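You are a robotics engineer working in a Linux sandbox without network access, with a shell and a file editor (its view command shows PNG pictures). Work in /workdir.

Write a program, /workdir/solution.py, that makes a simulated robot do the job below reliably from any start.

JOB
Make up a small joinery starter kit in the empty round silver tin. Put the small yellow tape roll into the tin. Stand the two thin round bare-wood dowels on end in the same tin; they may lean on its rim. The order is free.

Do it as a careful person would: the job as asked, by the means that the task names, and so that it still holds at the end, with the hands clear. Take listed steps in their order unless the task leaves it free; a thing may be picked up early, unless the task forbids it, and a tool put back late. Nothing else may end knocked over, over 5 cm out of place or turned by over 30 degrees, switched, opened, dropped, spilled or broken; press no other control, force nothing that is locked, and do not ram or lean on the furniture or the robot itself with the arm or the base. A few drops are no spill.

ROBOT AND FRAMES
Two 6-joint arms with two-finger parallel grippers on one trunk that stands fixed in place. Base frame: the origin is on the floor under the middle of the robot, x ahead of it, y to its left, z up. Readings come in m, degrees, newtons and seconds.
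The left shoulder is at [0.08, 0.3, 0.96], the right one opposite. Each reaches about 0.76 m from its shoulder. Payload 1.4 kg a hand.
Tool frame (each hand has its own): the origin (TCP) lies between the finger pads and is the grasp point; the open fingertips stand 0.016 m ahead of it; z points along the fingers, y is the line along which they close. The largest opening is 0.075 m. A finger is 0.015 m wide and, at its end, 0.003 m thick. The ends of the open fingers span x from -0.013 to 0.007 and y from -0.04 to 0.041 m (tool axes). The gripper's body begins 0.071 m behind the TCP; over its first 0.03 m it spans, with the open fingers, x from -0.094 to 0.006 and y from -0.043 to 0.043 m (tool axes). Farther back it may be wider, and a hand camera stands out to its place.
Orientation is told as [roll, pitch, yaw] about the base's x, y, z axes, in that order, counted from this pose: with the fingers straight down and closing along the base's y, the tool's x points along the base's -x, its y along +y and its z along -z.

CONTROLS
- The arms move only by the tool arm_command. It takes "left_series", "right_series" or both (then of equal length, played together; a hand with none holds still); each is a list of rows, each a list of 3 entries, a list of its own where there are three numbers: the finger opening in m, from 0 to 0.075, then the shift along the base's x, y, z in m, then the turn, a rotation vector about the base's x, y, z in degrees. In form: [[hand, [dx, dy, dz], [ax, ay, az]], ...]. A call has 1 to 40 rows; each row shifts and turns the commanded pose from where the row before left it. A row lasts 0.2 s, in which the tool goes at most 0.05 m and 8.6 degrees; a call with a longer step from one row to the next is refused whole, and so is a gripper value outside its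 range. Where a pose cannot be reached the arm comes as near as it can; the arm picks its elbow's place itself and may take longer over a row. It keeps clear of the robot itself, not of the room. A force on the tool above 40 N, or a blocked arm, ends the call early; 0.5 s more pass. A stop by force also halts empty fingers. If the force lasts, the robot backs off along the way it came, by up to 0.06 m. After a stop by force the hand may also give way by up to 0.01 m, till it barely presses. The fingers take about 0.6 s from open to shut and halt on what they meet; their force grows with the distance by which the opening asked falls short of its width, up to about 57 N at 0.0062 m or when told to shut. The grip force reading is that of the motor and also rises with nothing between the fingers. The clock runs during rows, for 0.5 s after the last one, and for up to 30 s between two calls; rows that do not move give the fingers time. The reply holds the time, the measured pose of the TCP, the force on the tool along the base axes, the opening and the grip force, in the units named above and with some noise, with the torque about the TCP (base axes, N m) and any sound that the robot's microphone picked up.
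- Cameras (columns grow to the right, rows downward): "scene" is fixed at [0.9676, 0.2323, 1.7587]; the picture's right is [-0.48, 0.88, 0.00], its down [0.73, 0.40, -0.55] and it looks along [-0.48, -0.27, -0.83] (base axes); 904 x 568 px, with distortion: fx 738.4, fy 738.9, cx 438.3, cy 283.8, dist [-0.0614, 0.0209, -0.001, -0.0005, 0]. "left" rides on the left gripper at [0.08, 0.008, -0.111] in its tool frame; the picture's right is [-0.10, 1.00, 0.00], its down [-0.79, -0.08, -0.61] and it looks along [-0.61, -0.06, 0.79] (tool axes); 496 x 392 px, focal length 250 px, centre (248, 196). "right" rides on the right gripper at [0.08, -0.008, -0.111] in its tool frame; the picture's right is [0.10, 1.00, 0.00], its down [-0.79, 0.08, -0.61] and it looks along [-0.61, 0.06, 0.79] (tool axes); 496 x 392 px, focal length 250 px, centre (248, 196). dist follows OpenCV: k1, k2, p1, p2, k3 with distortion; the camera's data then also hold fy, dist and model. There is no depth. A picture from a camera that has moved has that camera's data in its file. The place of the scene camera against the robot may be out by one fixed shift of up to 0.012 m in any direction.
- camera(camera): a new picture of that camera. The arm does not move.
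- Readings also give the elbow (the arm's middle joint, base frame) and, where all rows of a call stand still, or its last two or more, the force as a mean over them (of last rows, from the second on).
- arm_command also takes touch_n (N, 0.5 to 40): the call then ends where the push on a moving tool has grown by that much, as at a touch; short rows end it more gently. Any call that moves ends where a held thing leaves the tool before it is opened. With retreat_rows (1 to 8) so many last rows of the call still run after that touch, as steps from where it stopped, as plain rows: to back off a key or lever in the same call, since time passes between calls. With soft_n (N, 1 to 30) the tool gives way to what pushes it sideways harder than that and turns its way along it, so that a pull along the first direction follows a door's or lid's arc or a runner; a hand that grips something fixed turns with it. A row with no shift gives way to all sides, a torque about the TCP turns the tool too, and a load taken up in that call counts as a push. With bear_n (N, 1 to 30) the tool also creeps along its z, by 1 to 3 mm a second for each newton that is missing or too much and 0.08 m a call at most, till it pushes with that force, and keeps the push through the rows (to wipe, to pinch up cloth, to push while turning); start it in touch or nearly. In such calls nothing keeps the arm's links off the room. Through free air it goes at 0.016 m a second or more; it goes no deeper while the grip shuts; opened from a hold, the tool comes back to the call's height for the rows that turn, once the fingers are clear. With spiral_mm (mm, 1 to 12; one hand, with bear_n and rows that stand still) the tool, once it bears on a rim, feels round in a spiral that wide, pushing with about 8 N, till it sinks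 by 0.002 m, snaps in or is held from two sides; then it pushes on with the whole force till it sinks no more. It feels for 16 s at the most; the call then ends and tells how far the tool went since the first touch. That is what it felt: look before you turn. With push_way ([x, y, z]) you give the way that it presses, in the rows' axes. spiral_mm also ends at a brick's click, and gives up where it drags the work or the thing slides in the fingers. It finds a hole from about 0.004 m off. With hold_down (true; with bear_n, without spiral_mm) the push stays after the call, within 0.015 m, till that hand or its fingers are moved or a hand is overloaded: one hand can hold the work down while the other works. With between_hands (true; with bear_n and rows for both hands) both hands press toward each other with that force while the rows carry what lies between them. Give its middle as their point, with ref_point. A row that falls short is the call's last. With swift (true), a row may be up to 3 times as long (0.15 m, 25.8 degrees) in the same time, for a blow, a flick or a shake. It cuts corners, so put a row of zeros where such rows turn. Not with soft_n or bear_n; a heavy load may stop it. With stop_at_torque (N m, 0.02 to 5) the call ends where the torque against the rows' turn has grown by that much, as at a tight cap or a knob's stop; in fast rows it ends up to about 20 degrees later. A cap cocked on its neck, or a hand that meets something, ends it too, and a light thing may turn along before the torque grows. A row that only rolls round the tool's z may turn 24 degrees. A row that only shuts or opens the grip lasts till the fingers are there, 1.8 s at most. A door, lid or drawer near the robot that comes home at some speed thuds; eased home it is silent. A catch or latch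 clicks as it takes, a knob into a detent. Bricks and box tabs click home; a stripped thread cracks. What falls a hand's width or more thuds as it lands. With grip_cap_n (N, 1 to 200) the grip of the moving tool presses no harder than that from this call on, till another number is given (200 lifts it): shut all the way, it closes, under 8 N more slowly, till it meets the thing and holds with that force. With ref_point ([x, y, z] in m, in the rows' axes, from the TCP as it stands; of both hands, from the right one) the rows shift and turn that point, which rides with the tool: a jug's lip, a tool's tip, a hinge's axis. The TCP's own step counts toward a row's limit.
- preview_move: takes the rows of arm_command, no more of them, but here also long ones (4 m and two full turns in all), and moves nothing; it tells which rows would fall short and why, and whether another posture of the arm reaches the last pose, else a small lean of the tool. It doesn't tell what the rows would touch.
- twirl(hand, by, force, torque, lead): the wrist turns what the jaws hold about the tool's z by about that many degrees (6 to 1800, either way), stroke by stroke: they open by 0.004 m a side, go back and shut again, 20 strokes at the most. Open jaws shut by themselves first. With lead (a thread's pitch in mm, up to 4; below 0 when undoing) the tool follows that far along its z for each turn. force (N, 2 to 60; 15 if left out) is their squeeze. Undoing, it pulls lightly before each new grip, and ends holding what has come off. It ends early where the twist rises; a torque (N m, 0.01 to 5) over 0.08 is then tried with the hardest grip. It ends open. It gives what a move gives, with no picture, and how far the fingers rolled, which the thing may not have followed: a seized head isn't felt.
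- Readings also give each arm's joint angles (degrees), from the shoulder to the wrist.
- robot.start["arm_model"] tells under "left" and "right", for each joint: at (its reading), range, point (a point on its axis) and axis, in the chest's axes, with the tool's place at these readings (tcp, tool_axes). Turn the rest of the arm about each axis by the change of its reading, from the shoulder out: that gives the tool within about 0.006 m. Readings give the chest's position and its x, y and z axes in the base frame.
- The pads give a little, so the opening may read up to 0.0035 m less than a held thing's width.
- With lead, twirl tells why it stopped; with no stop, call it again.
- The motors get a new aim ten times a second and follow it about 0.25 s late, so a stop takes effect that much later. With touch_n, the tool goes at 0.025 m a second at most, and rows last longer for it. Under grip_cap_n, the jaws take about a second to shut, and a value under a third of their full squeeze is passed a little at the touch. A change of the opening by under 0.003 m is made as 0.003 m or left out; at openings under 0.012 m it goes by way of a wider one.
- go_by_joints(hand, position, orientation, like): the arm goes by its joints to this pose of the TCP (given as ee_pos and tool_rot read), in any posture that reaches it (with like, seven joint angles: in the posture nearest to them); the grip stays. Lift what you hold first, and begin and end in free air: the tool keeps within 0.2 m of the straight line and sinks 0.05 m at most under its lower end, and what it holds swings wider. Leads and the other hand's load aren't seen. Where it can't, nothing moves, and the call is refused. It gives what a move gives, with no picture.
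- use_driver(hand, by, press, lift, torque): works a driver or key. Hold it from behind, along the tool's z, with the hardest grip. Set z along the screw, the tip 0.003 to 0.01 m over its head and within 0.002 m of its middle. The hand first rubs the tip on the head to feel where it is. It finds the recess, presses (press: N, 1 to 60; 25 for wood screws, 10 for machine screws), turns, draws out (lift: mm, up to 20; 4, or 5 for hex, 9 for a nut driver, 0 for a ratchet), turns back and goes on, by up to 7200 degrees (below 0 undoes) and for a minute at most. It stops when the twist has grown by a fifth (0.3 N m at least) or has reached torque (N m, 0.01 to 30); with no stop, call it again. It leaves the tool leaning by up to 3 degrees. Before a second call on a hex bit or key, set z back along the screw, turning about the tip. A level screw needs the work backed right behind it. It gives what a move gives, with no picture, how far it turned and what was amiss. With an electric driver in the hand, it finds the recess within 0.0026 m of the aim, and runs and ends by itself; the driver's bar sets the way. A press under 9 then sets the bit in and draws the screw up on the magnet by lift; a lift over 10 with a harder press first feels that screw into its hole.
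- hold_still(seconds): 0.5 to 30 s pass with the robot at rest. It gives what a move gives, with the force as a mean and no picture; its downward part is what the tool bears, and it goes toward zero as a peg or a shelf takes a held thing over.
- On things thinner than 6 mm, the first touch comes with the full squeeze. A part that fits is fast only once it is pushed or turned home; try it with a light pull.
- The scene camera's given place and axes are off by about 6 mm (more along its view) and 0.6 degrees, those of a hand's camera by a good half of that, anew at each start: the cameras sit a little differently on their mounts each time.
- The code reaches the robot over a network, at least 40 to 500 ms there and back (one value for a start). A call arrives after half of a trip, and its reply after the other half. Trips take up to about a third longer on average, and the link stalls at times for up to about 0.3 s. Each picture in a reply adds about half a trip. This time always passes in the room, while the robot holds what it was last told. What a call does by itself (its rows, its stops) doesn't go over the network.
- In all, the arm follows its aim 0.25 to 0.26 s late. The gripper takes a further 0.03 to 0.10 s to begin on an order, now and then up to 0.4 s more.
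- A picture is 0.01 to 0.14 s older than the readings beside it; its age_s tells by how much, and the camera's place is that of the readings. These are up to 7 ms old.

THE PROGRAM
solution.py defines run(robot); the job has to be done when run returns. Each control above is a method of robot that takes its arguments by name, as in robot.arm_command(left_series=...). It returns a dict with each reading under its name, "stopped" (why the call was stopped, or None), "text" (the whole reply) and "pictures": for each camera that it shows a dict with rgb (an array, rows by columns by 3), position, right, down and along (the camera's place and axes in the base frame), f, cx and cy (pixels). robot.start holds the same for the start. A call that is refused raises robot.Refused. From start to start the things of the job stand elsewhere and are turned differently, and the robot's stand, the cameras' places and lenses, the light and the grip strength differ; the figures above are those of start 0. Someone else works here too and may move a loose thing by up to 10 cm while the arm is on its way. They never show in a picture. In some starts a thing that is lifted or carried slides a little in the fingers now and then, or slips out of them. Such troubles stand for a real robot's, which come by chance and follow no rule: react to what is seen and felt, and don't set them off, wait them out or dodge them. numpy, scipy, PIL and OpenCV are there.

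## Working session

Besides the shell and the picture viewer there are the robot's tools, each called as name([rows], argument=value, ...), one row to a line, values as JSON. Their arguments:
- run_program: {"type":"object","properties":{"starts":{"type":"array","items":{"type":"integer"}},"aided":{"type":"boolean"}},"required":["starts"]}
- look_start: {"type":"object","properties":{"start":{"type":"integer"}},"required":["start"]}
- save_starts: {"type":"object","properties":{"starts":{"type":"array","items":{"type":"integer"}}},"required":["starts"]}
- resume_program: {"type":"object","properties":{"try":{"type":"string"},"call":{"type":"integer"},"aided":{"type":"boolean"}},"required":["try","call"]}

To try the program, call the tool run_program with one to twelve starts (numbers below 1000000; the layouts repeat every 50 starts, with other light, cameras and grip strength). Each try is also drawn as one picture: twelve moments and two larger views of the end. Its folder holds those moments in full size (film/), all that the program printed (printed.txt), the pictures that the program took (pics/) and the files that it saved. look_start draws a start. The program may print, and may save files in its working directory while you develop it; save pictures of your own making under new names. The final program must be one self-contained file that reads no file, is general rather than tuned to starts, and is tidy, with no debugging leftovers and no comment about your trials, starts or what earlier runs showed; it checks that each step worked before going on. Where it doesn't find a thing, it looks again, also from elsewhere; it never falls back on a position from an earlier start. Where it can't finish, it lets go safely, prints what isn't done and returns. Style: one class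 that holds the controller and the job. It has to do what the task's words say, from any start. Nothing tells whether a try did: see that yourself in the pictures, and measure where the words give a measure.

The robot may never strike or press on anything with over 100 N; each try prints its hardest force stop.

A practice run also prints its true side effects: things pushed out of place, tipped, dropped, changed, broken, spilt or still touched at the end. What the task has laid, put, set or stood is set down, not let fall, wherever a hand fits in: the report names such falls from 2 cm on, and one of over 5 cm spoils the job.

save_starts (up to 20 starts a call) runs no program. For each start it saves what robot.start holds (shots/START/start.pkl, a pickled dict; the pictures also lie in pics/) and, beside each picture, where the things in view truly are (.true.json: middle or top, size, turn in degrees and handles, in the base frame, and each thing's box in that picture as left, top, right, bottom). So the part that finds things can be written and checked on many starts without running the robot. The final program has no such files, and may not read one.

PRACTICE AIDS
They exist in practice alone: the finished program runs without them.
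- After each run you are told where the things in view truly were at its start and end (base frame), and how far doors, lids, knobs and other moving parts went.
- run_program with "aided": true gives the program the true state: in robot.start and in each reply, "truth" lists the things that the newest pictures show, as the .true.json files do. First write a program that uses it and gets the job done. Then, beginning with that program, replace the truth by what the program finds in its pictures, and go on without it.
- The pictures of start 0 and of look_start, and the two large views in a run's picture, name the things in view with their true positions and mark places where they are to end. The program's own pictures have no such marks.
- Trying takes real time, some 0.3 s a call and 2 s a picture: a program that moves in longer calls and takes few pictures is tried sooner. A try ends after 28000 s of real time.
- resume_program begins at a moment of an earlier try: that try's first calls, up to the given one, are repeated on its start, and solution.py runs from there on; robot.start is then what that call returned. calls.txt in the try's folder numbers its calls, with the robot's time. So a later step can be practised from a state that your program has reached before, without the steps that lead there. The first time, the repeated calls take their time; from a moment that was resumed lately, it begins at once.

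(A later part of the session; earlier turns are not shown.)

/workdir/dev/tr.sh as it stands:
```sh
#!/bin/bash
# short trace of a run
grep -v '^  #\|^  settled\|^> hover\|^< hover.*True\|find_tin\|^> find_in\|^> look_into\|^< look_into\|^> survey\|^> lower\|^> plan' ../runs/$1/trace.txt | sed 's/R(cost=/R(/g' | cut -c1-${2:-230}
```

run_program(starts=[0,3,5,8,9,10], aided=true)

```text
start 0: the program ran to its end; ended at 1516 s after 523 calls; force stops 0; side effects: scrap tin was pushed out of place; picture: runs/012_start0/film.png
truly, at the start (base frame, m): insulating tape middle [0.711, -0.218, 0.889], turned -136.0 degrees; scrap tin middle [0.71, -0.065, 0.918], turned 69.0 degrees; beech dowel middle [0.582, 0.242, 0.885], turned 21.0 degrees; beech dowel middle [0.593, 0.095, 0.885], turned 166.0 degrees; pencil middle [0.595, -0.45, 0.884], turned -90.0 degrees; blast gate middle [0.569, 0.53, 0.64], slid to 0.0 (shut 0.0, open 0.07)
truly, at the end (base frame, m): insulating tape middle [0.581, -0.156, 0.893], turned -52.0 degrees; scrap tin middle [0.585, -0.153, 0.918], turned 62.0 degrees; beech dowel middle [0.61, -0.159, 0.942], turned -8.0 degrees; beech dowel middle [0.576, -0.12, 0.947], turned 163.0 degrees
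truly, parts that move: blast gate slides from 0 (shut) to 70 (open) mm: 0 at the start, 0 to 0 on the way, 0 at the end; meter switch slides from 0 (shut) to 12 (open) mm: 0 at the start, 0 to 0 on the way, 0 at the end
Not done: the tin is not back in its place.
cpu 134 in True standing 2

start 3: the program ran to its end; ended at 1115 s after 357 calls; force stops 0; side effects: none; picture: runs/012_start3/film.png
truly, at the start (base frame, m): insulating tape middle [0.563, -0.224, 0.889], turned 142.0 degrees; scrap tin middle [0.699, -0.124, 0.918], turned 147.0 degrees; beech dowel middle [0.614, 0.187, 0.885], turned 142.0 degrees; beech dowel middle [0.682, 0.005, 0.885], turned 14.0 degrees; pencil middle [0.595, -0.45, 0.884], turned -90.0 degrees; blast gate middle [0.569, 0.53, 0.64], slid to 0.0 (shut 0.0, open 0.07)
truly, at the end (base frame, m): insulating tape middle [0.701, -0.118, 0.893], turned -166.0 degrees; scrap tin middle [0.7, -0.123, 0.918], turned 147.0 degrees; beech dowel middle [0.637, 0.424, 0.885], turned -121.0 degrees; beech dowel middle [0.681, -0.141, 0.942], turned 51.0 degrees
truly, parts that move: blast gate slides from 0 (shut) to 70 (open) mm: 0 at the start, 0 to 0 on the way, 0 at the end; meter switch slides from 0 (shut) to 12 (open) mm: 0 at the start, 0 to 0 on the way, 0 at the end
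cpu 90 in True standing 2

start 5: the program ran to its end; ended at 968 s after 307 calls; force stops 0; side effects: none; picture: runs/012_start5/film.png
truly, at the start (base frame, m): insulating tape middle [0.656, -0.206, 0.889], turned 154.0 degrees; scrap tin middle [0.625, 0.004, 0.918], turned -7.0 degrees; beech dowel middle [0.645, 0.232, 0.885], turned -13.0 degrees; beech dowel middle [0.515, 0.072, 0.885], turned 104.0 degrees; pencil middle [0.545, -0.4, 0.884], turned -90.0 degrees; blast gate middle [0.519, 0.58, 0.64], slid to 0.0 (shut 0.0, open 0.07); moisture meter middle [0.795, -0.356, 0.893], turned -90.0 degrees
truly, at the end (base frame, m): insulating tape middle [0.62, -0.002, 0.893], turned -168.0 degrees; scrap tin middle [0.624, 0.001, 0.918], turned -10.0 degrees; beech dowel middle [0.595, -0.003, 0.945], turned 7.0 degrees; beech dowel middle [0.515, 0.072, 0.885], turned 104.0 degrees; pencil middle [0.545, -0.4, 0.884], turned -90.0 degrees
truly, parts that move: blast gate slides from 0 (shut) to 70 (open) mm: 0 at the start, 0 to 0 on the way, 0 at the end; fence lock turns from 0 (shut) to 90 (open) degrees: 0 at the start, 0 to 0 on the way, 0 at the end; sander fence slides from 0 (shut) to 60 (open) mm: 0 at the start, 0 to 0 on the way, 0 at the end; meter switch slides from 0 (shut) to 12 (open) mm: 0 at the start, 0 to 0 on the way, 0 at the end
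cpu 81 in True standing 2

start 8: the program ran to its end; ended at 859 s after 322 calls; force stops 0; side effects: none; picture: runs/012_start8/film.png
truly, at the start (base frame, m): insulating tape middle [0.424, -0.08, 0.889], turned 113.0 degrees; scrap tin middle [0.471, 0.112, 0.918], turned 12.0 degrees; beech dowel middle [0.55, 0.367, 0.885], turned -48.0 degrees; beech dowel middle [0.61, 0.106, 0.885], turned -74.0 degrees; pencil middle [0.445, -0.35, 0.884], turned -90.0 degrees; moisture meter middle [0.695, -0.306, 0.893], turned -90.0 degrees; meter switch middle [0.695, -0.259, 0.91], slid to 0.0 (shut 0.0, open 0.012); blast gate middle [0.419, 0.63, 0.64], slid to 0.0 (shut 0.0, open 0.07)
truly, at the end (base frame, m): insulating tape middle [0.463, 0.113, 0.893], turned -159.0 degrees; scrap tin middle [0.471, 0.112, 0.918], turned 12.0 degrees; beech dowel middle [0.437, 0.111, 0.95], turned -3.0 degrees; beech dowel middle [0.484, 0.139, 0.943], turned -60.0 degrees; pencil middle [0.445, -0.35, 0.884], turned -90.0 degrees
truly, parts that move: meter switch slides from 0 (shut) to 12 (open) mm: 0 at the start, 0 to 0 on the way, 0 at the end; blast gate slides from 0 (shut) to 70 (open) mm: 0 at the start, 0 to 0 on the way, 0 at the end; sanding disc turns from 0 (shut) to 360 (open) degrees: 0 at the start, 0 to 0 on the way, 0 at the end
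cpu 81 in True standing 2

start 9: the program ran to its end; ended at 839 s after 281 calls; force stops 0; side effects: none; picture: runs/012_start9/film.png
truly, at the start (base frame, m): insulating tape middle [0.525, -0.187, 0.889], turned -66.0 degrees; scrap tin middle [0.515, -0.001, 0.918], turned 179.0 degrees; beech dowel middle [0.488, 0.376, 0.885], turned -52.0 degrees; beech dowel middle [0.546, 0.137, 0.885], turned -62.0 degrees; pencil middle [0.395, -0.35, 0.884], turned -90.0 degrees; moisture meter middle [0.645, -0.306, 0.893], turned -90.0 degrees; meter switch middle [0.645, -0.259, 0.91], slid to 0.0 (shut 0.0, open 0.012); blast gate middle [0.369, 0.63, 0.64], slid to 0.0 (shut 0.0, open 0.07); sanding block middle [0.67, -0.56, 0.895], turned -10.0 degrees
truly, at the end (base frame, m): insulating tape middle [0.515, -0.004, 0.893], turned -13.0 degrees; scrap tin middle [0.514, 0.0, 0.918], turned 178.0 degrees; beech dowel middle [0.506, -0.03, 0.946], turned -122.0 degrees; beech dowel middle [0.506, 0.035, 0.949], turned -140.0 degrees; pencil middle [0.395, -0.35, 0.884], turned -90.0 degrees
truly, parts that move: meter switch slides from 0 (shut) to 12 (open) mm: 0 at the start, 0 to 0 on the way, 0 at the end; blast gate slides from 0 (shut) to 70 (open) mm: 0 at the start, 0 to 0 on the way, 0 at the end; sanding disc turns from 0 (shut) to 360 (open) degrees: 0 at the start, 0 to 0 on the way, 0 at the end; fence lock turns from 0 (shut) to 90 (open) degrees: 0 at the start, 0 to 0 on the way, 0 at the end; sander fence slides from 0 (shut) to 60 (open) mm: 0 at the start, 0 to 0 on the way, 0 at the end; sander switch turns from -22 (shut) to 22 (open) degrees: -22 at the start, -22 to -22 on the way, -22 at the end
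cpu 70 in True standing 2

start 10: the program ran to its end; ended at 841 s after 307 calls; force stops 0; side effects: scrap tin was pushed out of place; picture: runs/012_start10/film.png
truly, at the start (base frame, m): insulating tape middle [0.597, -0.294, 0.889], turned 179.0 degrees; scrap tin middle [0.514, -0.177, 0.918], turned 84.0 degrees; beech dowel middle [0.492, 0.202, 0.885], turned 49.0 degrees; beech dowel middle [0.594, 0.116, 0.885], turned -116.0 degrees; pencil middle [0.445, -0.5, 0.884], turned -90.0 degrees; blast gate middle [0.419, 0.48, 0.64], slid to 0.0 (shut 0.0, open 0.07); meter switch middle [0.695, -0.409, 0.91], slid to 0.0 (shut 0.0, open 0.012); moisture meter middle [0.695, -0.456, 0.893], turned -90.0 degrees
truly, at the end (base frame, m): insulating tape middle [0.545, -0.168, 0.893], turned -131.0 degrees; scrap tin middle [0.547, -0.167, 0.918], turned 46.0 degrees; beech dowel middle [0.526, -0.187, 0.944], turned -130.0 degrees; beech dowel middle [0.578, -0.186, 0.951], turned -94.0 degrees; pencil middle [0.445, -0.5, 0.884], turned -90.0 degrees
truly, parts that move: blast gate slides from 0 (shut) to 70 (open) mm: 0 at the start, 0 to 0 on the way, 0 at the end; meter switch slides from 0 (shut) to 12 (open) mm: 0 at the start, 0 to 0 on the way, 0 at the end; sander fence slides from 0 (shut) to 60 (open) mm: 0 at the start, 0 to 0 on the way, 0 at the end; sanding disc turns from 0 (shut) to 360 (open) degrees: 0 at the start, 0 to 0 on the way, 0 at the end; fence lock turns from 0 (shut) to 90 (open) degrees: 0 at the start, 0 to 0 on the way, 0 at the end
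cpu 70 in True standing 2
```

```bash
cd /workdir/dev; for s in 5 3; do echo == $s; ./tr.sh 012_start$s 260; done
```

```text
== 5
    search tin [('[0.618,0.002,0.922]', 0.81)]
    search tape [('[0.647,-0.208,0.894]', 0.65)]
    search dowel [('[0.639,0.23,0.89]', 0.75)]
    search_inside  []
    search_standing  []
    fit_resting tin [('[0.618,0.002,0.922]', 0.81)]
    search tape [('[0.647,-0.208,0.894]', 0.64)]
    search dowel [('[0.639,0.23,0.89]', 0.75), ('[0.507,0.071,0.89]', 0.45)]
< survey #112 tin [0.618,0.002,0.885] tape ['[0.647,-0.208,0.885]'] in None lying ['[0.639,0.23,0.89]', '[0.507,0.071,0.89]'] standing [] cpu 17
> tin_goal #112 
< tin_goal #112 [0.572,-0.096,0.885] cpu 0.0
> shift_tin #112 [0.572,-0.096,0.885]
    fit_resting tin [('[0.618,0.003,0.922]', 0.84)]
< lower #121 True cpu 0.0
< lower #125 True cpu 0.0
< shift_tin #128 None cpu 1.2
    fit_resting tin [('[0.633,0.005,0.922]', 0.11)]
    search tin [('[0.571,-0.094,0.922]', 0.78)]
    search tape [('[0.648,-0.207,0.894]', 0.71)]
    search dowel [('[0.639,0.23,0.89]', 0.88), ('[0.507,0.071,0.89]', 0.64)]
< survey #144 tin [0.571,-0.094,0.885] tape ['[0.648,-0.207,0.885]'] in None lying ['[0.639,0.23,0.89]', '[0.507,0.071,0.89]'] standing [] cpu 6
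> tin_goal #144 
< tin_goal #144 None cpu 0.0
< plan #144 R(3.913,side=right,grasp=R(1.614,key=[-1,41],held=[[0.011,0.022,0.019],[-0.001,0.022,0.005]]),aside=None) cpu 0.5
> take #144 right tape [[0.648,-0.207,0.885],[0.648,-0.207,0.904]] R(1.614,key=[-1,41],held=[[0.011,0.022,0.019],[-0.001,0.022,0.005]])
    fit_resting tin [('[0.572,-0.094,0.922]', 0.83)]
    fit_resting tape [('[0.646,-0.208,0.894]', 0.79)]
    fit_resting tape [('[0.648,-0.207,0.894]', 0.74)]
< lower #152 True cpu 0.0
< take #155 True cpu 0.3
> deliver #155 right
    fit_resting tin [('[0.571,-0.096,0.922]', 0.77)]
    fit tape [('[0.567,-0.096,1.0]', 0.74)]
    fit tape [('[0.566,-0.096,1.0]', 0.75)]
< find_in_hand #163 True cpu 1.2
> set_in #163 right R(3.695,fall=0.01261,room=0.004866)
< lower #167 True cpu 0.0
< set_in #171 None cpu 0.0
< deliver #171 None cpu 1.9
> lay_down #171 right None
< lay_down #171 None cpu 0.0
    fit_resting tin [('[0.571,-0.096,0.922]', 0.76)]
    search tape [('[0.571,-0.092,0.894]', 0.4)]
    search dowel [('[0.639,0.23,0.89]', 0.79), ('[0.507,0.071,0.89]', 0.48)]
    search_inside  [('[0.571,-0.098,0.898]', 0.58)]
    search_standing  []
< survey #200 tin [0.571,-0.096,0.885] tape [] in [0.5, -1.7, 4.0] lying ['[0.639,0.23,0.89]', '[0.507,0.071,0.89]'] standing [] cpu 8
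> tin_goal #200 
< tin_goal #200 [0.618,0.002,0.885] cpu 0.0
> shift_tin #200 [0.618,0.002,0.885]
    fit_resting tin [('[0.57,-0.094,0.922]', 0.88)]
< lower #206 True cpu 0.0
< lower #210 True cpu 0.0
< shift_tin #213 None cpu 0.8
    fit_resting tin [('[0.581,-0.077,0.922]', 0.18)]
    search tin [('[0.617,0.001,0.922]', 0.81)]
    search tape [('[0.618,0.004,0.894]', 0.39)]
    search dowel [('[0.639,0.231,0.89]', 0.79), ('[0.508,0.071,0.89]', 0.54)]
    search_inside  [('[0.61,0.001,0.898]', 0.59)]
    search_standing  []
< survey #245 tin [0.617,0.001,0.885] tape [] in [-6.3, -0.2, 4.0] lying ['[0.639,0.231,0.89]', '[0.508,0.071,0.89]'] standing [] cpu 9
> tin_goal #245 
< tin_goal #245 None cpu 0.0
< plan #245 R(1.916,side=left,grasp=R(0.6398,key=[180,32,0.115],held=[[-0.097,0.0,0.075],[0.022,0.0,0.001]]),aside=None) cpu 0.3
< plan #245 R(1.96,side=left,grasp=R(0.6843,key=[180,32,0.115],held=[[-0.097,0.0,0.075],[0.022,0.0,0.001]]),aside=None) cpu 0.5
> take #245 left dowel [[0.707,0.215,0.89],[0.571,0.247,0.89]] R(0.6398,key=[180,32,0.115],held=[[-0.097,0.0,0.075],[0.022,0.0,0.001]])
    fit_resting tin [('[0.617,-0.001,0.922]', 0.74)]
    fit_resting dowel [('[0.642,0.229,0.89]', 0.87)]
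    fit_resting dowel [('[0.645,0.228,0.89]', 0.86)]
< lower #253 True cpu 0.0
< take #256 True cpu 0.2
> deliver #256 left
    fit_resting tin [('[0.615,0.002,0.922]', 0.82)]
    fit dowel [('[0.58,0.009,1.049]', 0.82)]
    fit dowel [('[0.58,0.009,1.049]', 0.82)]
    search_gripped  [('[0.58,0.009,1.049]', 0.82)]
< find_in_hand #264 True cpu 0.7
> set_in #264 left R(1.94)
< lower #269 True cpu 0.0
> stands #269 left
    fit dowel [('[0.587,-0.001,0.952]', 0.65)]
    fit dowel [('[0.588,-0.001,0.951]', 0.68)]
    search_gripped  [('[0.58,0.002,0.972]', 0.64)]
< find_in_hand #271 True cpu 0.5
< stands #271 True cpu 0.5
< set_in #275 None cpu 0.6
< deliver #275 None cpu 2.1
> lay_down #275 left None
< lay_down #275 None cpu 0.0
    fit_resting tin [('[0.616,0.0,0.922]', 0.81)]
    search tape [('[0.618,-0.008,0.894]', 0.28)]
    search dowel [('[0.507,0.071,0.89]', 0.5)]
    search_inside  [('[0.616,-0.001,0.898]', 0.42)]
    search_standing  [('[0.591,-0.007,0.949]', 0.65), ('[0.584,0.0,0.945]', 0.63)]
< survey #307 tin [0.616,0.0,0.885] tape [] in [-0.8, -1.4, 4.0] lying [] standing [([15.6, -3.8, 7.5], 36), ([-1.1, 10.6, -1.7], 29)] cpu 8
> tin_goal #307 
< tin_goal #307 None cpu 0.0
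> lay_down #307 left
< lay_down #307 None cpu 0.0
> lay_down #307 right
< lay_down #307 None cpu 0.0
== 3
    search tin [('[0.699,-0.126,0.921]', 0.81)]
    search tape [('[0.562,-0.225,0.893]', 0.65)]
    search dowel [('[0.615,0.186,0.888]', 0.76), ('[0.683,0.004,0.888]', 0.72)]
< survey #82 tin [0.699,-0.126,0.883] tape ['[0.562,-0.225,0.883]'] in None lying ['[0.615,0.186,0.888]', '[0.683,0.004,0.888]'] standing [] cpu 6
> tin_goal #82 
< tin_goal #82 [0.591,-0.113,0.883] cpu 0.0
> shift_tin #82 [0.591,-0.113,0.883]
    fit_resting tin [('[0.697,-0.126,0.921]', 0.88)]
< lower #89 True cpu 0.0
< lower #94 True cpu 0.0
< shift_tin #97 None cpu 0.5
    fit_resting tin [('[0.696,-0.134,0.921]', 0.15)]
    search tin [('[0.594,-0.111,0.921]', 0.83)]
    search tape [('[0.562,-0.225,0.893]', 0.79)]
    search dowel [('[0.616,0.186,0.888]', 0.9), ('[0.683,0.004,0.888]', 0.79)]
< survey #113 tin [0.594,-0.111,0.883] tape ['[0.562,-0.225,0.883]'] in None lying ['[0.616,0.186,0.888]', '[0.683,0.004,0.888]'] standing [] cpu 6
> tin_goal #113 
< tin_goal #113 None cpu 0.0
< plan #113 R(3.784,side=right,grasp=R(0.3086,key=[-1,32],held=[[0.008,0.022,0.021],[-0.002,0.022,0.005]]),aside=None) cpu 0.9
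> take #113 right tape [[0.562,-0.225,0.883],[0.562,-0.225,0.902]] R(0.3086,key=[-1,32],held=[[0.008,0.022,0.021],[-0.002,0.022,0.005]])
    fit_resting tin [('[0.593,-0.112,0.921]', 0.85)]
    fit_resting tape [('[0.561,-0.225,0.893]', 0.89)]
    fit_resting tape [('[0.56,-0.225,0.893]', 0.88)]
< lower #120 True cpu 0.0
< take #123 True cpu 0.2
> deliver #123 right
    fit_resting tin [('[0.594,-0.111,0.921]', 0.74)]
    fit tape [('[0.597,-0.105,1.001]', 0.74)]
    fit tape [('[0.597,-0.105,1.001]', 0.74)]
< find_in_hand #132 True cpu 1.1
> set_in #132 right R(4.027,fall=0.01622,room=0.006025)
< lower #137 True cpu 0.0
< set_in #141 None cpu 0.0
< deliver #141 None cpu 1.9
> lay_down #141 right None
< lay_down #141 None cpu 0.0
    fit_resting tin [('[0.593,-0.111,0.921]', 0.84)]
    search tape [('[0.599,-0.107,0.893]', 0.7)]
    search dowel [('[0.615,0.186,0.888]', 0.91), ('[0.682,0.004,0.888]', 0.81)]
    search_inside  [('[0.597,-0.105,0.897]', 0.62)]
    search_standing  []
< survey #168 tin [0.593,-0.111,0.883] tape [] in [3.8, 6.3, 4.0] lying ['[0.615,0.186,0.888]', '[0.682,0.004,0.888]'] standing [] cpu 8
> tin_goal #168 
< tin_goal #168 [0.699,-0.126,0.883] cpu 0.0
> shift_tin #168 [0.699,-0.126,0.883]
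    fit_resting tin [('[0.592,-0.111,0.921]', 0.84)]
< lower #174 True cpu 0.0
< lower #178 True cpu 0.0
< shift_tin #181 None cpu 0.5
    fit_resting tin [('[0.596,-0.116,0.921]', 0.1)]
    search tin [('[0.7,-0.125,0.921]', 0.85)]
    search tape []
    search dowel [('[0.616,0.186,0.888]', 0.9), ('[0.683,0.005,0.888]', 0.78)]
    search_inside  [('[0.704,-0.12,0.897]', 0.54)]
    search_standing  []
< survey #209 tin [0.7,-0.125,0.883] tape [] in [3.9, 5.6, 4.0] lying ['[0.616,0.186,0.888]', '[0.683,0.005,0.888]'] standing [] cpu 9
> tin_goal #209 
< tin_goal #209 None cpu 0.0
< plan #209 R(13.76,side=left,grasp=R(0.7976,key=[180,24,0.115],held=[[-0.104,-0.0,0.06],[0.024,-0.0,0.003]]),aside=R(1.162)) cpu 1.8
< plan #209 R(4.207,side=right,grasp=R(3.097,key=[180,40,0.126],held=[[-0.096,-0.0,0.097],[0.012,0.0,0.007]]),aside=None) cpu 0.3
> take #209 right dowel [[0.615,-0.012,0.888],[0.751,0.021,0.888]] R(3.097,key=[180,40,0.126],held=[[-0.096,-0.0,0.097],[0.012,0.0,0.007]])
    fit_resting tin [('[0.698,-0.126,0.921]', 0.83)]
    fit_resting dowel [('[0.681,0.004,0.888]', 0.77)]
    fit_resting dowel [('[0.682,0.004,0.888]', 0.73)]
< lower #217 True cpu 0.0
< take #220 True cpu 0.2
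> deliver #220 right
    fit_resting tin [('[0.702,-0.126,0.921]', 0.77)]
    fit dowel [('[0.666,-0.137,1.037]', 0.84)]
    fit dowel [('[0.666,-0.137,1.037]', 0.87)]
    search_gripped  [('[0.666,-0.137,1.037]', 0.87)]
< find_in_hand #229 True cpu 0.6
> set_in #229 right R(1.745)
< lower #233 True cpu 0.0
> stands #233 right
    fit dowel [('[0.681,-0.137,0.95]', 0.89)]
    fit dowel [('[0.679,-0.138,0.949]', 0.9)]
    search_gripped  [('[0.678,-0.139,0.954]', 0.87)]
< find_in_hand #235 True cpu 0.5
< stands #235 True cpu 0.5
< set_in #239 None cpu 0.6
< deliver #239 None cpu 1.9
> lay_down #239 right None
< lay_down #239 None cpu 0.0
    fit_resting tin [('[0.7,-0.126,0.921]', 0.76)]
    search tape [('[0.707,-0.113,0.893]', 0.32)]
    search dowel [('[0.613,0.188,0.888]', 0.81)]
    search_inside  [('[0.702,-0.116,0.897]', 0.44)]
    search_standing  [('[0.68,-0.144,0.943]', 0.71), ('[0.69,-0.151,0.944]', 0.6), ('[0.672,-0.152,0.946]', 0.54)]
< survey #270 tin [0.7,-0.126,0.883] tape [] in [2.1, 9.6, 4.0] lying ['[0.613,0.188,0.888]'] standing [([3.9, 13.9, 2.5], 35)] cpu 8
> tin_goal #270 
< tin_goal #270 None cpu 0.0
< plan #270 R(15.27,side=left,grasp=R(0.7725,key=[180,24,0.115],held=[[-0.104,-0.0,0.06],[0.024,-0.0,0.003]]),aside=R(1.084)) cpu 2.0
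> take #270 left dowel [[0.668,0.144,0.888],[0.558,0.231,0.888]] R(0.7725,key=[180,24,0.115],held=[[-0.104,-0.0,0.06],[0.024,-0.0,0.003]])
    fit_resting tin [('[0.7,-0.127,0.921]', 0.74)]
    fit_resting dowel [('[0.616,0.185,0.888]', 0.84)]
    fit_resting dowel [('[0.618,0.183,0.888]', 0.83)]
< lower #277 True cpu 0.0
< take #280 True cpu 0.2
> lay_down #280 left R(1.084)
< lower #283 True cpu 0.0
< lay_down #286 None cpu 0.0
    fit_resting tin [('[0.7,-0.126,0.921]', 0.77)]
    search tape [('[0.707,-0.114,0.893]', 0.31)]
    search dowel [('[0.593,0.344,0.888]', 0.73)]
    search_inside  [('[0.704,-0.118,0.897]', 0.52)]
    search_standing  [('[0.679,-0.145,0.943]', 0.74), ('[0.688,-0.155,0.942]', 0.54)]
< survey #318 tin [0.7,-0.126,0.883] tape [] in [4.3, 8.0, 4.0] lying ['[0.593,0.344,0.888]'] standing [([5.4, 12.2, 2.2], 35)] cpu 8
> tin_goal #318 
< tin_goal #318 None cpu 0.0
< plan #318 R(4.837,side=left,grasp=R(2.434,key=[0,-8,0.115],held=[[0.115,0.0,0.029],[-0.024,0.0,0.009]]),aside=None) cpu 0.7
> take #318 left dowel [[0.558,0.284,0.888],[0.628,0.405,0.888]] R(2.434,key=[0,-8,0.115],held=[[0.115,0.0,0.029],[-0.024,0.0,0.009]])
    fit_resting tin [('[0.697,-0.125,0.921]', 0.82)]
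    fit_resting dowel [('[0.594,0.346,0.888]', 0.61)]
    fit_resting dowel [('[0.593,0.349,0.888]', 0.24)]
< take #328 False cpu 0.2
    fit_resting tin [('[0.699,-0.125,0.921]', 0.78)]
    search tape [('[0.708,-0.115,0.893]', 0.28)]
    search dowel [('[0.631,0.41,0.888]', 0.53)]
    search_inside  [('[0.704,-0.117,0.897]', 0.36)]
    search_standing  [('[0.68,-0.141,0.943]', 0.9), ('[0.67,-0.153,0.955]', 0.65), ('[0.689,-0.154,0.943]', 0.51)]
< survey #357 tin [0.699,-0.125,0.883] tape [] in [5.0, 7.8, 4.0] lying [] standing [([6.1, 17.4, 3.9], 37), ([-31.0, -20.8, 2.6], 6)] cpu 8
> tin_goal #357 
< tin_goal #357 None cpu 0.0
> lay_down #357 left
< lay_down #357 None cpu 0.0
> lay_down #357 right
< lay_down #357 None cpu 0.0
```

```bash
cd /workdir/dev; for s in 10; do echo == $s; ./tr.sh 012_start$s 260; done; grep -n "pic" ../runs/012_start10/trace.txt | awk '{print $2,$4,$0}' | grep -o "^#[0-9]* [a-z]*\|tin\[[^]]*\]" | tr '\n' ' ' | sed 's/#/\n#/g' | awk '{if($3!=p && $3!="")print; if($3!="")p=$3}'
```

```text
== 10
    search tin [('[0.509,-0.178,0.924]', 0.81)]
    search tape [('[0.591,-0.295,0.896]', 0.66)]
    search dowel [('[0.488,0.203,0.891]', 0.87), ('[0.59,0.117,0.891]', 0.83)]
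< survey #79 tin [0.509,-0.178,0.886] tape ['[0.591,-0.295,0.886]'] in None lying ['[0.488,0.203,0.891]', '[0.59,0.117,0.891]'] standing [] cpu 6
> tin_goal #79 
< tin_goal #79 None cpu 0.0
< plan #79 R(2.452,side=right,grasp=R(0.3086,key=[-1,32],held=[[0.008,0.022,0.021],[-0.002,0.022,0.005]]),aside=None) cpu 0.6
> take #79 right tape [[0.591,-0.295,0.886],[0.591,-0.295,0.905]] R(0.3086,key=[-1,32],held=[[0.008,0.022,0.021],[-0.002,0.022,0.005]])
    fit_resting tin [('[0.509,-0.178,0.924]', 0.8)]
    fit_resting tape [('[0.591,-0.292,0.896]', 0.8)]
    fit_resting tape [('[0.593,-0.292,0.896]', 0.76)]
< lower #87 True cpu 0.0
< take #90 True cpu 0.2
> deliver #90 right
    fit_resting tin [('[0.508,-0.178,0.924]', 0.78)]
    fit tape [('[0.507,-0.183,1.007]', 0.83)]
    fit tape [('[0.507,-0.182,1.007]', 0.83)]
< find_in_hand #98 True cpu 1.2
> set_in #98 right R(3.182,fall=0.01701,room=0.006691)
< lower #102 True cpu 0.0
< set_in #106 None cpu 0.0
< deliver #106 None cpu 2.0
> lay_down #106 right None
< lay_down #106 None cpu 0.0
    fit_resting tin [('[0.509,-0.177,0.924]', 0.84)]
    search tape [('[0.509,-0.179,0.896]', 0.47)]
    search dowel [('[0.489,0.203,0.891]', 0.83), ('[0.591,0.117,0.891]', 0.74)]
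    search_inside  [('[0.507,-0.179,0.9]', 0.6)]
    search_standing  []
< survey #139 tin [0.509,-0.177,0.886] tape [] in [-2.1, -2.3, 4.0] lying ['[0.489,0.203,0.891]', '[0.591,0.117,0.891]'] standing [] cpu 8
> tin_goal #139 
< tin_goal #139 None cpu 0.0
< plan #139 R(0.9802,side=left,grasp=R(0.5684,key=[0,16,0.115],held=[[0.112,0.0,-0.019],[-0.023,0.0,0.019]]),aside=None) cpu 0.4
< plan #139 R(2.976,side=right,grasp=R(2.672,key=[180,40,0.126],held=[[-0.096,-0.0,0.097],[0.012,0.0,0.007]]),aside=None) cpu 0.4
> take #139 left dowel [[0.442,0.151,0.891],[0.535,0.256,0.891]] R(0.5684,key=[0,16,0.115],held=[[0.112,0.0,-0.019],[-0.023,0.0,0.019]])
    fit_resting tin [('[0.509,-0.178,0.924]', 0.88)]
    fit_resting dowel [('[0.491,0.205,0.891]', 0.96)]
    fit_resting dowel [('[0.492,0.209,0.891]', 0.96)]
< lower #147 True cpu 0.0
< take #150 True cpu 0.2
> deliver #150 left
    fit_resting tin [('[0.509,-0.175,0.924]', 0.84)]
    fit dowel [('[0.513,-0.203,1.052]', 0.81)]
    fit dowel [('[0.512,-0.203,1.053]', 0.82)]
    search_gripped  [('[0.512,-0.203,1.052]', 0.82)]
< find_in_hand #157 True cpu 0.7
> set_in #157 left R(0.4351)
< lower #160 True cpu 0.0
> stands #160 left
    fit dowel [('[0.512,-0.203,0.956]', 0.76)]
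    fit dowel [('[0.514,-0.205,0.959]', 0.77)]
    search_gripped  [('[0.516,-0.206,0.959]', 0.77)]
< find_in_hand #162 True cpu 0.5
< stands #162 True cpu 0.5
< set_in #166 None cpu 0.6
< deliver #166 None cpu 2.2
> lay_down #166 left None
< lay_down #166 None cpu 0.0
    fit_resting tin [('[0.508,-0.178,0.924]', 0.83)]
    search tape [('[0.509,-0.18,0.896]', 0.39)]
    search dowel [('[0.591,0.117,0.891]', 0.78)]
    search_inside  [('[0.507,-0.179,0.9]', 0.48)]
    search_standing  [('[0.516,-0.202,0.948]', 0.75)]
< survey #198 tin [0.508,-0.178,0.886] tape [] in [-1.7, -0.5, 4.0] lying ['[0.591,0.117,0.891]'] standing [([-6.4, 15.2, 6.1], 37)] cpu 8
> tin_goal #198 
< tin_goal #198 None cpu 0.0
< plan #198 R(6.429,side=left,grasp=R(2.926,key=[0,0,0.115],held=[[0.116,0.0,0.013],[-0.024,0.0,0.013]]),aside=None) cpu 0.8
> take #198 left dowel [[0.56,0.054,0.891],[0.621,0.18,0.891]] R(2.926,key=[0,0,0.115],held=[[0.116,0.0,0.013],[-0.024,0.0,0.013]])
    fit_resting tin [('[0.507,-0.178,0.924]', 0.82)]
    fit_resting dowel [('[0.59,0.116,0.891]', 0.8)]
    fit_resting dowel [('[0.59,0.117,0.891]', 0.87)]
< lower #209 True cpu 0.0
< take #212 True cpu 0.3
> deliver #212 left
    fit_resting tin [('[0.509,-0.174,0.924]', 0.82)]
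    fit dowel [('[0.546,-0.182,1.054]', 0.87)]
    fit dowel [('[0.546,-0.183,1.054]', 0.88)]
    search_gripped  [('[0.548,-0.182,1.051]', 0.86)]
< find_in_hand #219 True cpu 0.7
> set_in #219 left R(4.609)
< lower #227 False cpu 0.0
< set_in #228 None cpu 0.0
    fit_resting tin [('[0.518,-0.171,0.924]', 0.8)]
    fit dowel [('[0.545,-0.175,1.045]', 0.87)]
    fit dowel [('[0.543,-0.175,1.046]', 0.88)]
    search_gripped  [('[0.544,-0.174,1.042]', 0.87)]
< find_in_hand #235 True cpu 0.7
> set_in #235 left R(4.609)
< lower #242 False cpu 0.0
< set_in #243 None cpu 0.0
    fit_resting tin [('[0.533,-0.166,0.924]', 0.76)]
    fit dowel [('[0.556,-0.17,1.046]', 0.9)]
    fit dowel [('[0.556,-0.17,1.046]', 0.9)]
    search_gripped  [('[0.557,-0.169,1.045]', 0.9)]
< find_in_hand #251 True cpu 0.7
> set_in #251 left R(4.622)
< lower #255 True cpu 0.0
> stands #255 left
    fit dowel [('[0.574,-0.163,0.973]', 0.9)]
    fit dowel [('[0.567,-0.17,0.97]', 0.87)]
    search_gripped  [('[0.574,-0.162,0.972]', 0.9)]
< find_in_hand #257 True cpu 0.4
< stands #257 False cpu 0.5
< set_in #260 None cpu 0.5
    fit_resting tin [('[0.538,-0.165,0.924]', 0.81)]
    fit dowel [('[0.569,-0.165,1.043]', 0.89)]
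    fit dowel [('[0.569,-0.165,1.042]', 0.9)]
    search_gripped  [('[0.569,-0.165,1.042]', 0.9)]
< find_in_hand #268 True cpu 0.7
> set_in #268 left R(4.598)
< lower #272 True cpu 0.0
> stands #272 left
    fit dowel [('[0.574,-0.165,0.96]', 0.82)]
    fit dowel [('[0.577,-0.164,0.973]', 0.91)]
    search_gripped  [('[0.576,-0.164,0.961]', 0.84)]
< find_in_hand #274 True cpu 0.5
< stands #274 True cpu 0.6
< set_in #278 None cpu 0.6
< deliver #278 None cpu 7.1
> lay_down #278 left None
< lay_down #278 None cpu 0.0
    fit_resting tin [('[0.543,-0.167,0.924]', 0.8)]
    search tape [('[0.545,-0.17,0.896]', 0.47)]
    search dowel []
    search_inside  [('[0.542,-0.167,0.9]', 0.58)]
    search_standing  [('[0.522,-0.186,0.949]', 0.77), ('[0.573,-0.188,0.96]', 0.71), ('[0.518,-0.189,0.955]', 0.47)]
< survey #307 tin [0.543,-0.167,0.886] tape [] in [-0.6, -0.4, 4.0] lying [] standing [([5.0, 11.2, 5.4], 35), ([36.1, 4.5, 9.5], 22)] cpu 8
> tin_goal #307 
< tin_goal #307 None cpu 0.0
> lay_down #307 left
< lay_down #307 None cpu 0.0
> lay_down #307 right
< lay_down #307 None cpu 0.0
#7 scene tin[0.514,-0.177,0.918] 
#232 right tin[0.524,-0.173,0.918] 
#247 right tin[0.541,-0.168,0.918] 
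#256 scene tin[0.544,-0.167,0.918] 
#273 scene tin[0.547,-0.167,0.918] 
```

```bash
cd /workdir/dev; ./tr.sh 012_start0 220 | grep -v "^    \|^< lower.*True\|lay_down.*None"; grep "pic" ../runs/012_start3/trace.txt | awk '$1>="#280"' | cut -c1-170 | sed -n '1,200p' | grep -E "#(28[0-9]|29[0-9]|3[0-5][0-9]) " | grep scene
```

```text
< survey #83 tin [0.715,-0.066,0.887] tape ['[0.717,-0.22,0.887]'] in None lying ['[0.585,0.242,0.892]', '[0.598,0.095,0.892]'] standing [] cpu 6
> tin_goal #83 
< tin_goal #83 [0.593,-0.16,0.887] cpu 0.0
> shift_tin #83 [0.593,-0.16,0.887]
< shift_tin #98 None cpu 0.4
< survey #116 tin [0.593,-0.154,0.887] tape ['[0.717,-0.22,0.887]'] in None lying ['[0.587,0.241,0.892]', '[0.599,0.096,0.892]'] standing [] cpu 6
> tin_goal #116 
< tin_goal #116 None cpu 0.0
< plan #116 R(6.739,side=right,grasp=R(4.187,key=[-1,49],held=[[0.013,0.022,0.017],[-0.001,0.022,0.004]]),aside=None) cpu 0.2
> take #116 right tape [[0.717,-0.22,0.887],[0.717,-0.22,0.906]] R(4.187,key=[-1,49],held=[[0.013,0.022,0.017],[-0.001,0.022,0.004]])
< take #127 True cpu 0.3
> deliver #127 right
< find_in_hand #136 True cpu 1.1
> set_in #136 right R(2.5,fall=0.01436,room=0.006824)
< set_in #147 None cpu 0.0
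< deliver #147 None cpu 1.9
< survey #178 tin [0.591,-0.155,0.887] tape [] in [-1.0, -1.9, 4.0] lying ['[0.586,0.241,0.892]', '[0.598,0.094,0.892]'] standing [] cpu 8
> tin_goal #178 
< tin_goal #178 [0.715,-0.066,0.887] cpu 0.0
> shift_tin #178 [0.715,-0.066,0.887]
< shift_tin #178 None cpu 0.2
< survey #205 tin [0.592,-0.154,0.887] tape [] in [-1.5, -2.1, 4.0] lying ['[0.587,0.241,0.892]', '[0.599,0.093,0.892]'] standing [] cpu 8
> tin_goal #205 
< tin_goal #205 [0.715,-0.066,0.887] cpu 0.0
> shift_tin #205 [0.715,-0.066,0.887]
< shift_tin #205 None cpu 0.2
< survey #232 tin [0.591,-0.155,0.887] tape [] in [-0.3, -0.5, 4.0] lying ['[0.587,0.241,0.892]', '[0.599,0.094,0.892]'] standing [] cpu 8
> tin_goal #232 
< tin_goal #232 [0.715,-0.066,0.887] cpu 0.0
> shift_tin #232 [0.715,-0.066,0.887]
< shift_tin #232 None cpu 0.2
< survey #259 tin [0.592,-0.154,0.887] tape [] in [-1.2, -2.2, 4.0] lying ['[0.587,0.241,0.892]', '[0.599,0.096,0.892]'] standing [] cpu 8
> tin_goal #259 
< tin_goal #259 [0.715,-0.066,0.887] cpu 0.0
> shift_tin #259 [0.715,-0.066,0.887]
< shift_tin #259 None cpu 0.2
< survey #285 tin [0.591,-0.155,0.887] tape [] in [-0.3, -0.6, 4.0] lying ['[0.586,0.241,0.892]', '[0.599,0.095,0.892]'] standing [] cpu 8
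> tin_goal #285 
< tin_goal #285 [0.715,-0.066,0.887] cpu 0.0
> shift_tin #285 [0.715,-0.066,0.887]
< shift_tin #285 None cpu 0.2
< survey #311 tin [0.592,-0.154,0.887] tape [] in [-4.5, -4.4, 4.0] lying ['[0.586,0.241,0.892]', '[0.598,0.094,0.892]'] standing [] cpu 8
< plan #311 R(4.567,side=left,grasp=R(2.437,key=[0,24,0.115],held=[[0.106,-0.0,-0.032],[-0.022,-0.0,0.025]]),aside=None) cpu 0.5
< plan #311 R(5.158,side=right,grasp=R(4.836,key=[180,48,0.115],held=[[-0.076,0.0,0.102],[0.018,0.0,-0.002]]),aside=None) cpu 0.4
> take #311 left dowel [[0.521,0.216,0.892],[0.651,0.266,0.892]] R(2.437,key=[0,24,0.115],held=[[0.106,-0.0,-0.032],[-0.022,-0.0,0.025]])
< take #323 True cpu 0.2
> deliver #323 left
< find_in_hand #329 True cpu 0.5
> set_in #329 left R(2.362)
> stands #332 left
< find_in_hand #334 True cpu 0.4
< stands #334 True cpu 0.5
< set_in #338 None cpu 0.5
< deliver #338 None cpu 1.7
< survey #368 tin [0.591,-0.154,0.887] tape [] in [-2.1, -1.1, 4.0] lying ['[0.599,0.095,0.892]'] standing [([-20.8, -0.1, 9.7], 40)] cpu 8
< plan #368 R(9.196,side=left,grasp=R(1.17,key=[180,40,0.115],held=[[-0.087,0.0,0.088],[0.02,-0.0,-0.002]]),aside=None) cpu 2.0
> take #368 left dowel [[0.666,0.077,0.892],[0.531,0.112,0.892]] R(1.17,key=[180,40,0.115],held=[[-0.087,0.0,0.088],[0.02,-0.0,-0.002]])
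< take #381 True cpu 0.2
> deliver #381 left
< deliver #381 None cpu 0.2
< survey #419 tin [0.592,-0.154,0.887] tape [] in [-1.6, -1.5, 4.0] lying ['[0.653,0.117,0.892]'] standing [([-16.5, -1.3, 6.3], 37)] cpu 8
< plan #419 R(9.768,side=left,grasp=R(2.138,key=[180,40,0.126],held=[[-0.096,-0.0,0.095],[0.012,-0.0,0.006]]),aside=None) cpu 2.2
> take #419 left dowel [[0.691,0.059,0.892],[0.614,0.175,0.892]] R(2.138,key=[180,40,0.126],held=[[-0.096,-0.0,0.095],[0.012,-0.0,0.006]])
< take #429 True cpu 0.2
> deliver #429 left
< deliver #429 None cpu 0.2
< survey #463 tin [0.592,-0.154,0.887] tape [] in [-3.7, -4.1, 4.0] lying ['[0.671,0.302,0.892]'] standing [([-21.6, -2.3, 8.5], 39)] cpu 9
< plan #463 R(7.349,side=left,grasp=R(1.426,key=[180,40,0.115],held=[[-0.087,-0.0,0.088],[0.02,0.0,-0.002]]),aside=None) cpu 0.5
> take #463 left dowel [[0.602,0.298,0.892],[0.741,0.306,0.892]] R(1.426,key=[180,40,0.115],held=[[-0.087,-0.0,0.088],[0.02,0.0,-0.002]])
< take #475 True cpu 0.3
> deliver #475 left
< find_in_hand #483 True cpu 0.8
> set_in #483 left R(6.976)
> stands #487 left
< find_in_hand #489 True cpu 0.5
< stands #489 True cpu 0.5
< set_in #493 None cpu 0.6
< deliver #493 None cpu 2.5
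< survey #523 tin [0.592,-0.155,0.887] tape [] in [-3.4, -1.6, 4.0] lying [] standing [([27.2, 30.9, 4.1], 30), ([-16.4, 2.5, 4.4], 37)] cpu 8
> lay_down #523 left
> lay_down #523 right
  #288 pic scene tape[0.701,-0.118,0.893] t0 tin[0.7,-0.123,0.918] t0 dowel[0.59,0.344,0.885] t5 dowel[0.681,-0.141,0.942] t86
  #318 pic scene tape[0.701,-0.118,0.893] t0 tin[0.7,-0.123,0.918] t0 dowel[0.59,0.344,0.885] t5 dowel[0.681,-0.141,0.942] t86
  #322 pic scene tape[0.701,-0.118,0.893] t0 tin[0.7,-0.123,0.918] t0 dowel[0.59,0.344,0.885] t5 dowel[0.681,-0.141,0.942] t86
  #331 pic scene tape[0.701,-0.118,0.893] t0 tin[0.7,-0.123,0.918] t0 dowel[0.637,0.424,0.885] t9 dowel[0.681,-0.141,0.942] t86
  #357 pic scene tape[0.701,-0.118,0.893] t0 tin[0.7,-0.123,0.918] t0 dowel[0.637,0.424,0.885] t9 dowel[0.681,-0.141,0.942] t86
```

```bash
cd /workdir/dev; grep -A40 "^> take #318" ../runs/012_start3/trace.txt | cut -c1-200 | head -36; echo; grep -A32 "^> set_in #219" ../runs/012_start10/trace.txt | cut -c1-200
```

```text
> take #318 left dowel [[0.558,0.284,0.888],[0.628,0.405,0.888]] R(cost=2.434,key=[0,-8,0.115],held=[[0.115,0.0,0.029],[-0.024,0.0,0.009]])
  #319 t994 l 3 [0.1588, 0.52, 1.0335] F [0.2, 0.2, 0.8] op 0.0304 0.0  
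> hover #319 left R(cost=2.434,key=[0,-8,0.115],held=[[0.115,0.0,0.029],[-0.024,0.0,0.009]])
  #320 t1003 l 40 [0.56, 0.3207, 0.9942] F [-3.7, 1.7, -1.2] op 0.0304 0.0  
  #321 t1004 l 4 [0.5665, 0.3063, 0.9906] F [1.6, 0.5, 1.1] op 0.0304 0.1  
< hover #321 True cpu 0.0
  #322 pic scene tape[0.701,-0.118,0.893] t0 tin[0.7,-0.123,0.918] t0 dowel[0.59,0.344,0.885] t5 dowel[0.681,-0.141,0.942] t86
  #323 pic left tape[0.701,-0.118,0.893] t0 tin[0.7,-0.123,0.918] t0 dowel[0.59,0.344,0.885] t5 dowel[0.681,-0.141,0.942] t86
> find_tin #323 
    fit_resting tin [('[0.697,-0.125,0.921]', 0.82)]
< find_tin #323 True cpu 0.1
    fit_resting dowel [('[0.594,0.346,0.888]', 0.61)]
  #324 t1008 l 8 [0.5679, 0.3091, 0.9297] F [-2.6, 0.3, 0.1] op 0.0304 0.1  
  #325 t1010 l 2 [0.5654, 0.307, 0.9265] F [-4.6, 0.7, -0.1] op 0.0304 0.1  
  settled [-0.2, -0.9, -0.6] [ 0.   0.2 -0.2]
  #326 pic left tape[0.701,-0.118,0.893] t0 tin[0.7,-0.123,0.918] t0 dowel[0.637,0.424,0.885] t9 dowel[0.681,-0.141,0.942] t86
    fit_resting dowel [('[0.593,0.349,0.888]', 0.24)]
  #327 t1012 l 2 [0.5646, 0.3079, 0.9233] F [10.4, -1.7, 2.2] op 0.0304 0.0  
  #328 t1014 l 9 [0.5658, 0.3085, 0.9908] F [7.7, -0.4, 2.1] op 0.0304 0.0  
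< take #328 False cpu 0.2
> survey #328 
  #329 t1023 l 40 [0.1669, 0.5248, 1.0361] F [1.3, 1.5, 1.4] op 0.0304 0.0  
  #330 t1025 l 4 [0.1601, 0.5225, 1.0348] F [2.1, 2.8, 2.2] op 0.0304 0.1  
  #331 pic scene tape[0.701,-0.118,0.893] t0 tin[0.7,-0.123,0.918] t0 dowel[0.637,0.424,0.885] t9 dowel[0.681,-0.141,0.942] t86
  #332 t1034 l 37 [0.4944, 0.2734, 1.0536] F [-3.3, 1.5, -1.0] op 0.0304 0.1  
  #333 pic left tape[0.701,-0.118,0.893] t0 tin[0.7,-0.123,0.918] t0 dowel[0.637,0.424,0.885] t9 dowel[0.681,-0.141,0.942] t86
  #334 t1037 l 9 [0.4862, 0.1929, 1.0765] F [2.5, -0.6, -0.2] op 0.0304 0.1  
  #335 pic left tape[0.701,-0.118,0.893] t0 tin[0.7,-0.123,0.918] t0 dowel[0.637,0.424,0.885] t9 dowel[0.681,-0.141,0.942] t86
  #336 t1040 l 6 [0.4923, 0.1169, 1.0476] F [6.6, -3.6, 3.9] op 0.0304 0.1  
  #337 pic left tape[0.701,-0.118,0.893] t0 tin[0.7,-0.123,0.918] t0 dowel[0.637,0.424,0.885] t9 dowel[0.681,-0.141,0.942] t86
  #338 t1050 l 40 [0.1686, 0.5227, 1.0356] F [0.8, 1.2, 2.3] op 0.0304 0.0  
  #339 t1052 l 4 [0.159, 0.5221, 1.0345] F [2.4, 1.8, 1.7] op 0.0304 0.0  
  #340 t1060 r 38 [0.5284, -0.3025, 1.0573] F [-1.4, -0.9, -0.6] op 0.0244 0.1  
  #341 pic right tape[0.701,-0.118,0.893] t0 tin[0.7,-0.123,0.918] t0 dowel[0.637,0.424,0.885] t9 dowel[0.681,-0.141,0.942] t86
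  #342 t1064 r 10 [0.527, -0.1944, 1.0628] F [1.6, -0.7, -0.7] op 0.0244 0.0  
  #343 pic right tape[0.701,-0.118,0.893] t0 tin[0.7,-0.123,0.918] t0 dowel[0.637,0.424,0.885] t9 dowel[0.681,-0.141,0.942] t86

> set_in #219 left R(cost=4.609)
> lower #219 left R(cost=4.609) [0.095,0.06,0.03]
  #220 t617 l 2 [0.5398, -0.1703, 1.0954] F [6.9, -5.8, 2.0] op 0.0084 57.1  
  #221 t618 l 3 [0.5399, -0.1666, 1.1079] F [3.6, -3.6, -0.3] op 0.0084 57.1  
  settled [1.3, 0.4, 0.4] [-0.1 -0.1  0.1]
  #222 t620 l 5 [0.5391, -0.1709, 1.0827] F [-0.3, -0.4, 2.6] op 0.0084 56.6  
  #223 t621 l 3 [0.5409, -0.168, 1.0828] F [-1.5, -0.5, 1.1] op 0.0084 56.8  
  #224 t622 l 3 [0.5393, -0.1693, 1.083] F [3.0, -2.3, 0.9] op 0.0084 57.1  
  settled [0.7, -2.0, 10.5] [-1.5 -1.3 -0.1]
  #225 t624 l 6 [0.5413, -0.1707, 1.0794] F [-1.9, 0.9, 4.2] op 0.0084 56.8  
  #226 t626 l 5 [0.5429, -0.169, 1.0782] F [-0.7, -0.2, 6.2] op 0.0084 56.9  
  #227 t628 l 6 [0.5438, -0.169, 1.0775] F [-6.6, 7.3, 3.9] op 0.0084 56.9  
  settled [5.4, -1.8, 35.1] [-4.4 -5.1  0.1]
< lower #227 False cpu 0.0
  #228 t630 l 7 [0.5402, -0.1703, 1.1015] F [-3.1, 3.9, -4.1] op 0.0084 56.9  
< set_in #228 None cpu 0.0
> hover #228 left R(cost=4.609)
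  #229 t635 r 22 [0.1683, -0.541, 1.0387] F [0.7, -0.3, 0.2] op 0.023 0.0  
  #230 t638 l 11 [0.5409, -0.1682, 1.099] F [6.5, -5.6, 0.2] op 0.0084 57.3  
< hover #230 True cpu 0.1
  #231 t643 r 21 [0.4348, -0.2334, 1.1683] F [-2.6, -0.2, -3.6] op 0.023 0.0  
  #232 pic right tape[0.522,-0.176,0.893] t0 tin[0.524,-0.173,0.918] t0 dowel[0.518,-0.202,0.945] t58 dowel[0.55,-0.177,1.039] t83
  #233 t652 r 40 [0.4499, -0.2353, 1.1525] F [2.8, -0.8, 3.5] op 0.023 0.1  
  #234 pic right tape[0.522,-0.176,0.893] t0 tin[0.524,-0.173,0.918] t0 dowel[0.518,-0.202,0.945] t58 dowel[0.55,-0.176,1.039] t83
  #235 pic scene tape[0.522,-0.176,0.893] t0 tin[0.524,-0.173,0.918] t0 dowel[0.518,-0.202,0.945] t58 dowel[0.55,-0.176,1.039] t83
> find_tin #235 
    fit_resting tin [('[0.518,-0.171,0.924]', 0.8)]
< find_tin #235 True cpu 0.1
> find_in_hand #235 left
    fit dowel [('[0.545,-0.175,1.045]', 0.87)]
    fit dowel [('[0.543,-0.175,1.046]', 0.88)]
    search_gripped  [('[0.544,-0.174,1.042]', 0.87)]
< find_in_hand #235 True cpu 0.7
```

```bash
cd /workdir/dev; grep -A30 "^> deliver #381" ../runs/012_start0/trace.txt | cut -c1-200 | head -36; grep "^!" ../runs/012_*/trace.txt | cut -c1-250
```

```text
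> deliver #381 left
< deliver #381 None cpu 0.2
> lay_down #381 left None
> hover #381 left R(cost=0.6604)
  #382 t1114 l 18 [0.6181, 0.1605, 0.988] F [-7.0, -0.9, -2.7] op 0.0084 57.6  
< hover #382 True cpu 0.0
> lower #382 left R(cost=0.6604) [0.03]
  #383 t1116 l 8 [0.619, 0.161, 0.93] F [-0.8, 0.8, 0.8] op 0.0084 57.5  
  #384 t1117 l 2 [0.6176, 0.1604, 0.9202] F [-14.0, 2.8, -3.4] op 0.0084 56.7  
  #385 t1118 l 2 [0.6235, 0.1591, 0.9235] F [-0.9, 0.1, 1.3] op 0.0084 57.2  
  settled [3.0, -0.5, -0.3] [-0.1 -0.7  0. ]
  #386 t1120 l 8 [0.6199, 0.1596, 0.8976] F [2.3, 0.6, 0.7] op 0.0084 57.5  
< lower #386 True cpu 0.0
  #387 t1122 l 3 [0.62, 0.1597, 0.8973] F [-2.4, 0.1, -0.5] op 0.0302 0.0  
  #388 t1123 l 4 [0.6185, 0.1613, 0.92] F [-6.4, 0.7, -2.6] op 0.0302 0.1  
  #389 t1126 l 9 [0.6198, 0.1596, 0.9838] F [1.6, -1.0, -1.2] op 0.0302 0.1  
< lay_down #389 None cpu 0.1
> survey #389 
  #390 t1133 l 33 [0.1635, 0.5277, 1.0388] F [0.7, 2.4, 1.3] op 0.0302 0.1  
  #391 pic scene tape[0.582,-0.155,0.893] t0 tin[0.585,-0.153,0.918] t0 dowel[0.611,-0.159,0.943] t52 dowel[0.648,0.118,0.885] t12
  #392 t1138 l 22 [0.5393, 0.2973, 1.061] F [-6.4, -0.3, -4.4] op 0.0302 0.1  
  #393 pic left tape[0.582,-0.155,0.893] t0 tin[0.585,-0.153,0.918] t0 dowel[0.611,-0.159,0.943] t52 dowel[0.648,0.118,0.885] t12
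  #394 t1141 l 7 [0.5086, 0.1734, 1.0865] F [1.6, -0.1, 0.4] op 0.0302 0.0  
  #395 pic left tape[0.582,-0.155,0.893] t0 tin[0.585,-0.153,0.918] t0 dowel[0.611,-0.159,0.943] t52 dowel[0.648,0.118,0.885] t12
  #396 t1143 l 6 [0.4863, 0.0663, 1.0563] F [4.2, -1.2, 2.4] op 0.0302 0.0  
  #397 pic left tape[0.582,-0.155,0.893] t0 tin[0.585,-0.153,0.918] t0 dowel[0.611,-0.159,0.943] t52 dowel[0.648,0.118,0.885] t12
  #398 t1149 l 29 [0.1635, 0.5274, 1.0378] F [1.6, 0.4, 1.4] op 0.0302 0.0  
  #399 t1158 r 40 [0.5173, -0.2987, 1.0589] F [-3.9, -0.9, -2.7] op 0.0235 0.1  
  #400 t1159 r 2 [0.5183, -0.2949, 1.0567] F [-4.4, -1.2, -1.0] op 0.0235 0.0  
  #401 pic right tape[0.582,-0.155,0.893] t0 tin[0.585,-0.153,0.918] t0 dowel[0.611,-0.159,0.943] t52 dowel[0.648,0.118,0.885] t12
  #402 t1161 r 6 [0.5024, -0.1817, 1.0527] F [5.1, 0.9, 2.1] op 0.0235 0.0  
../runs/012_start8/trace.txt:! #239 stopped in row 8 (left hand): the held thing left the tool; the commanded pose is now the measured one {'stopped in row 8 (left hand)': 'the held thing left the tool; the commanded pose is now the measured one'}
```

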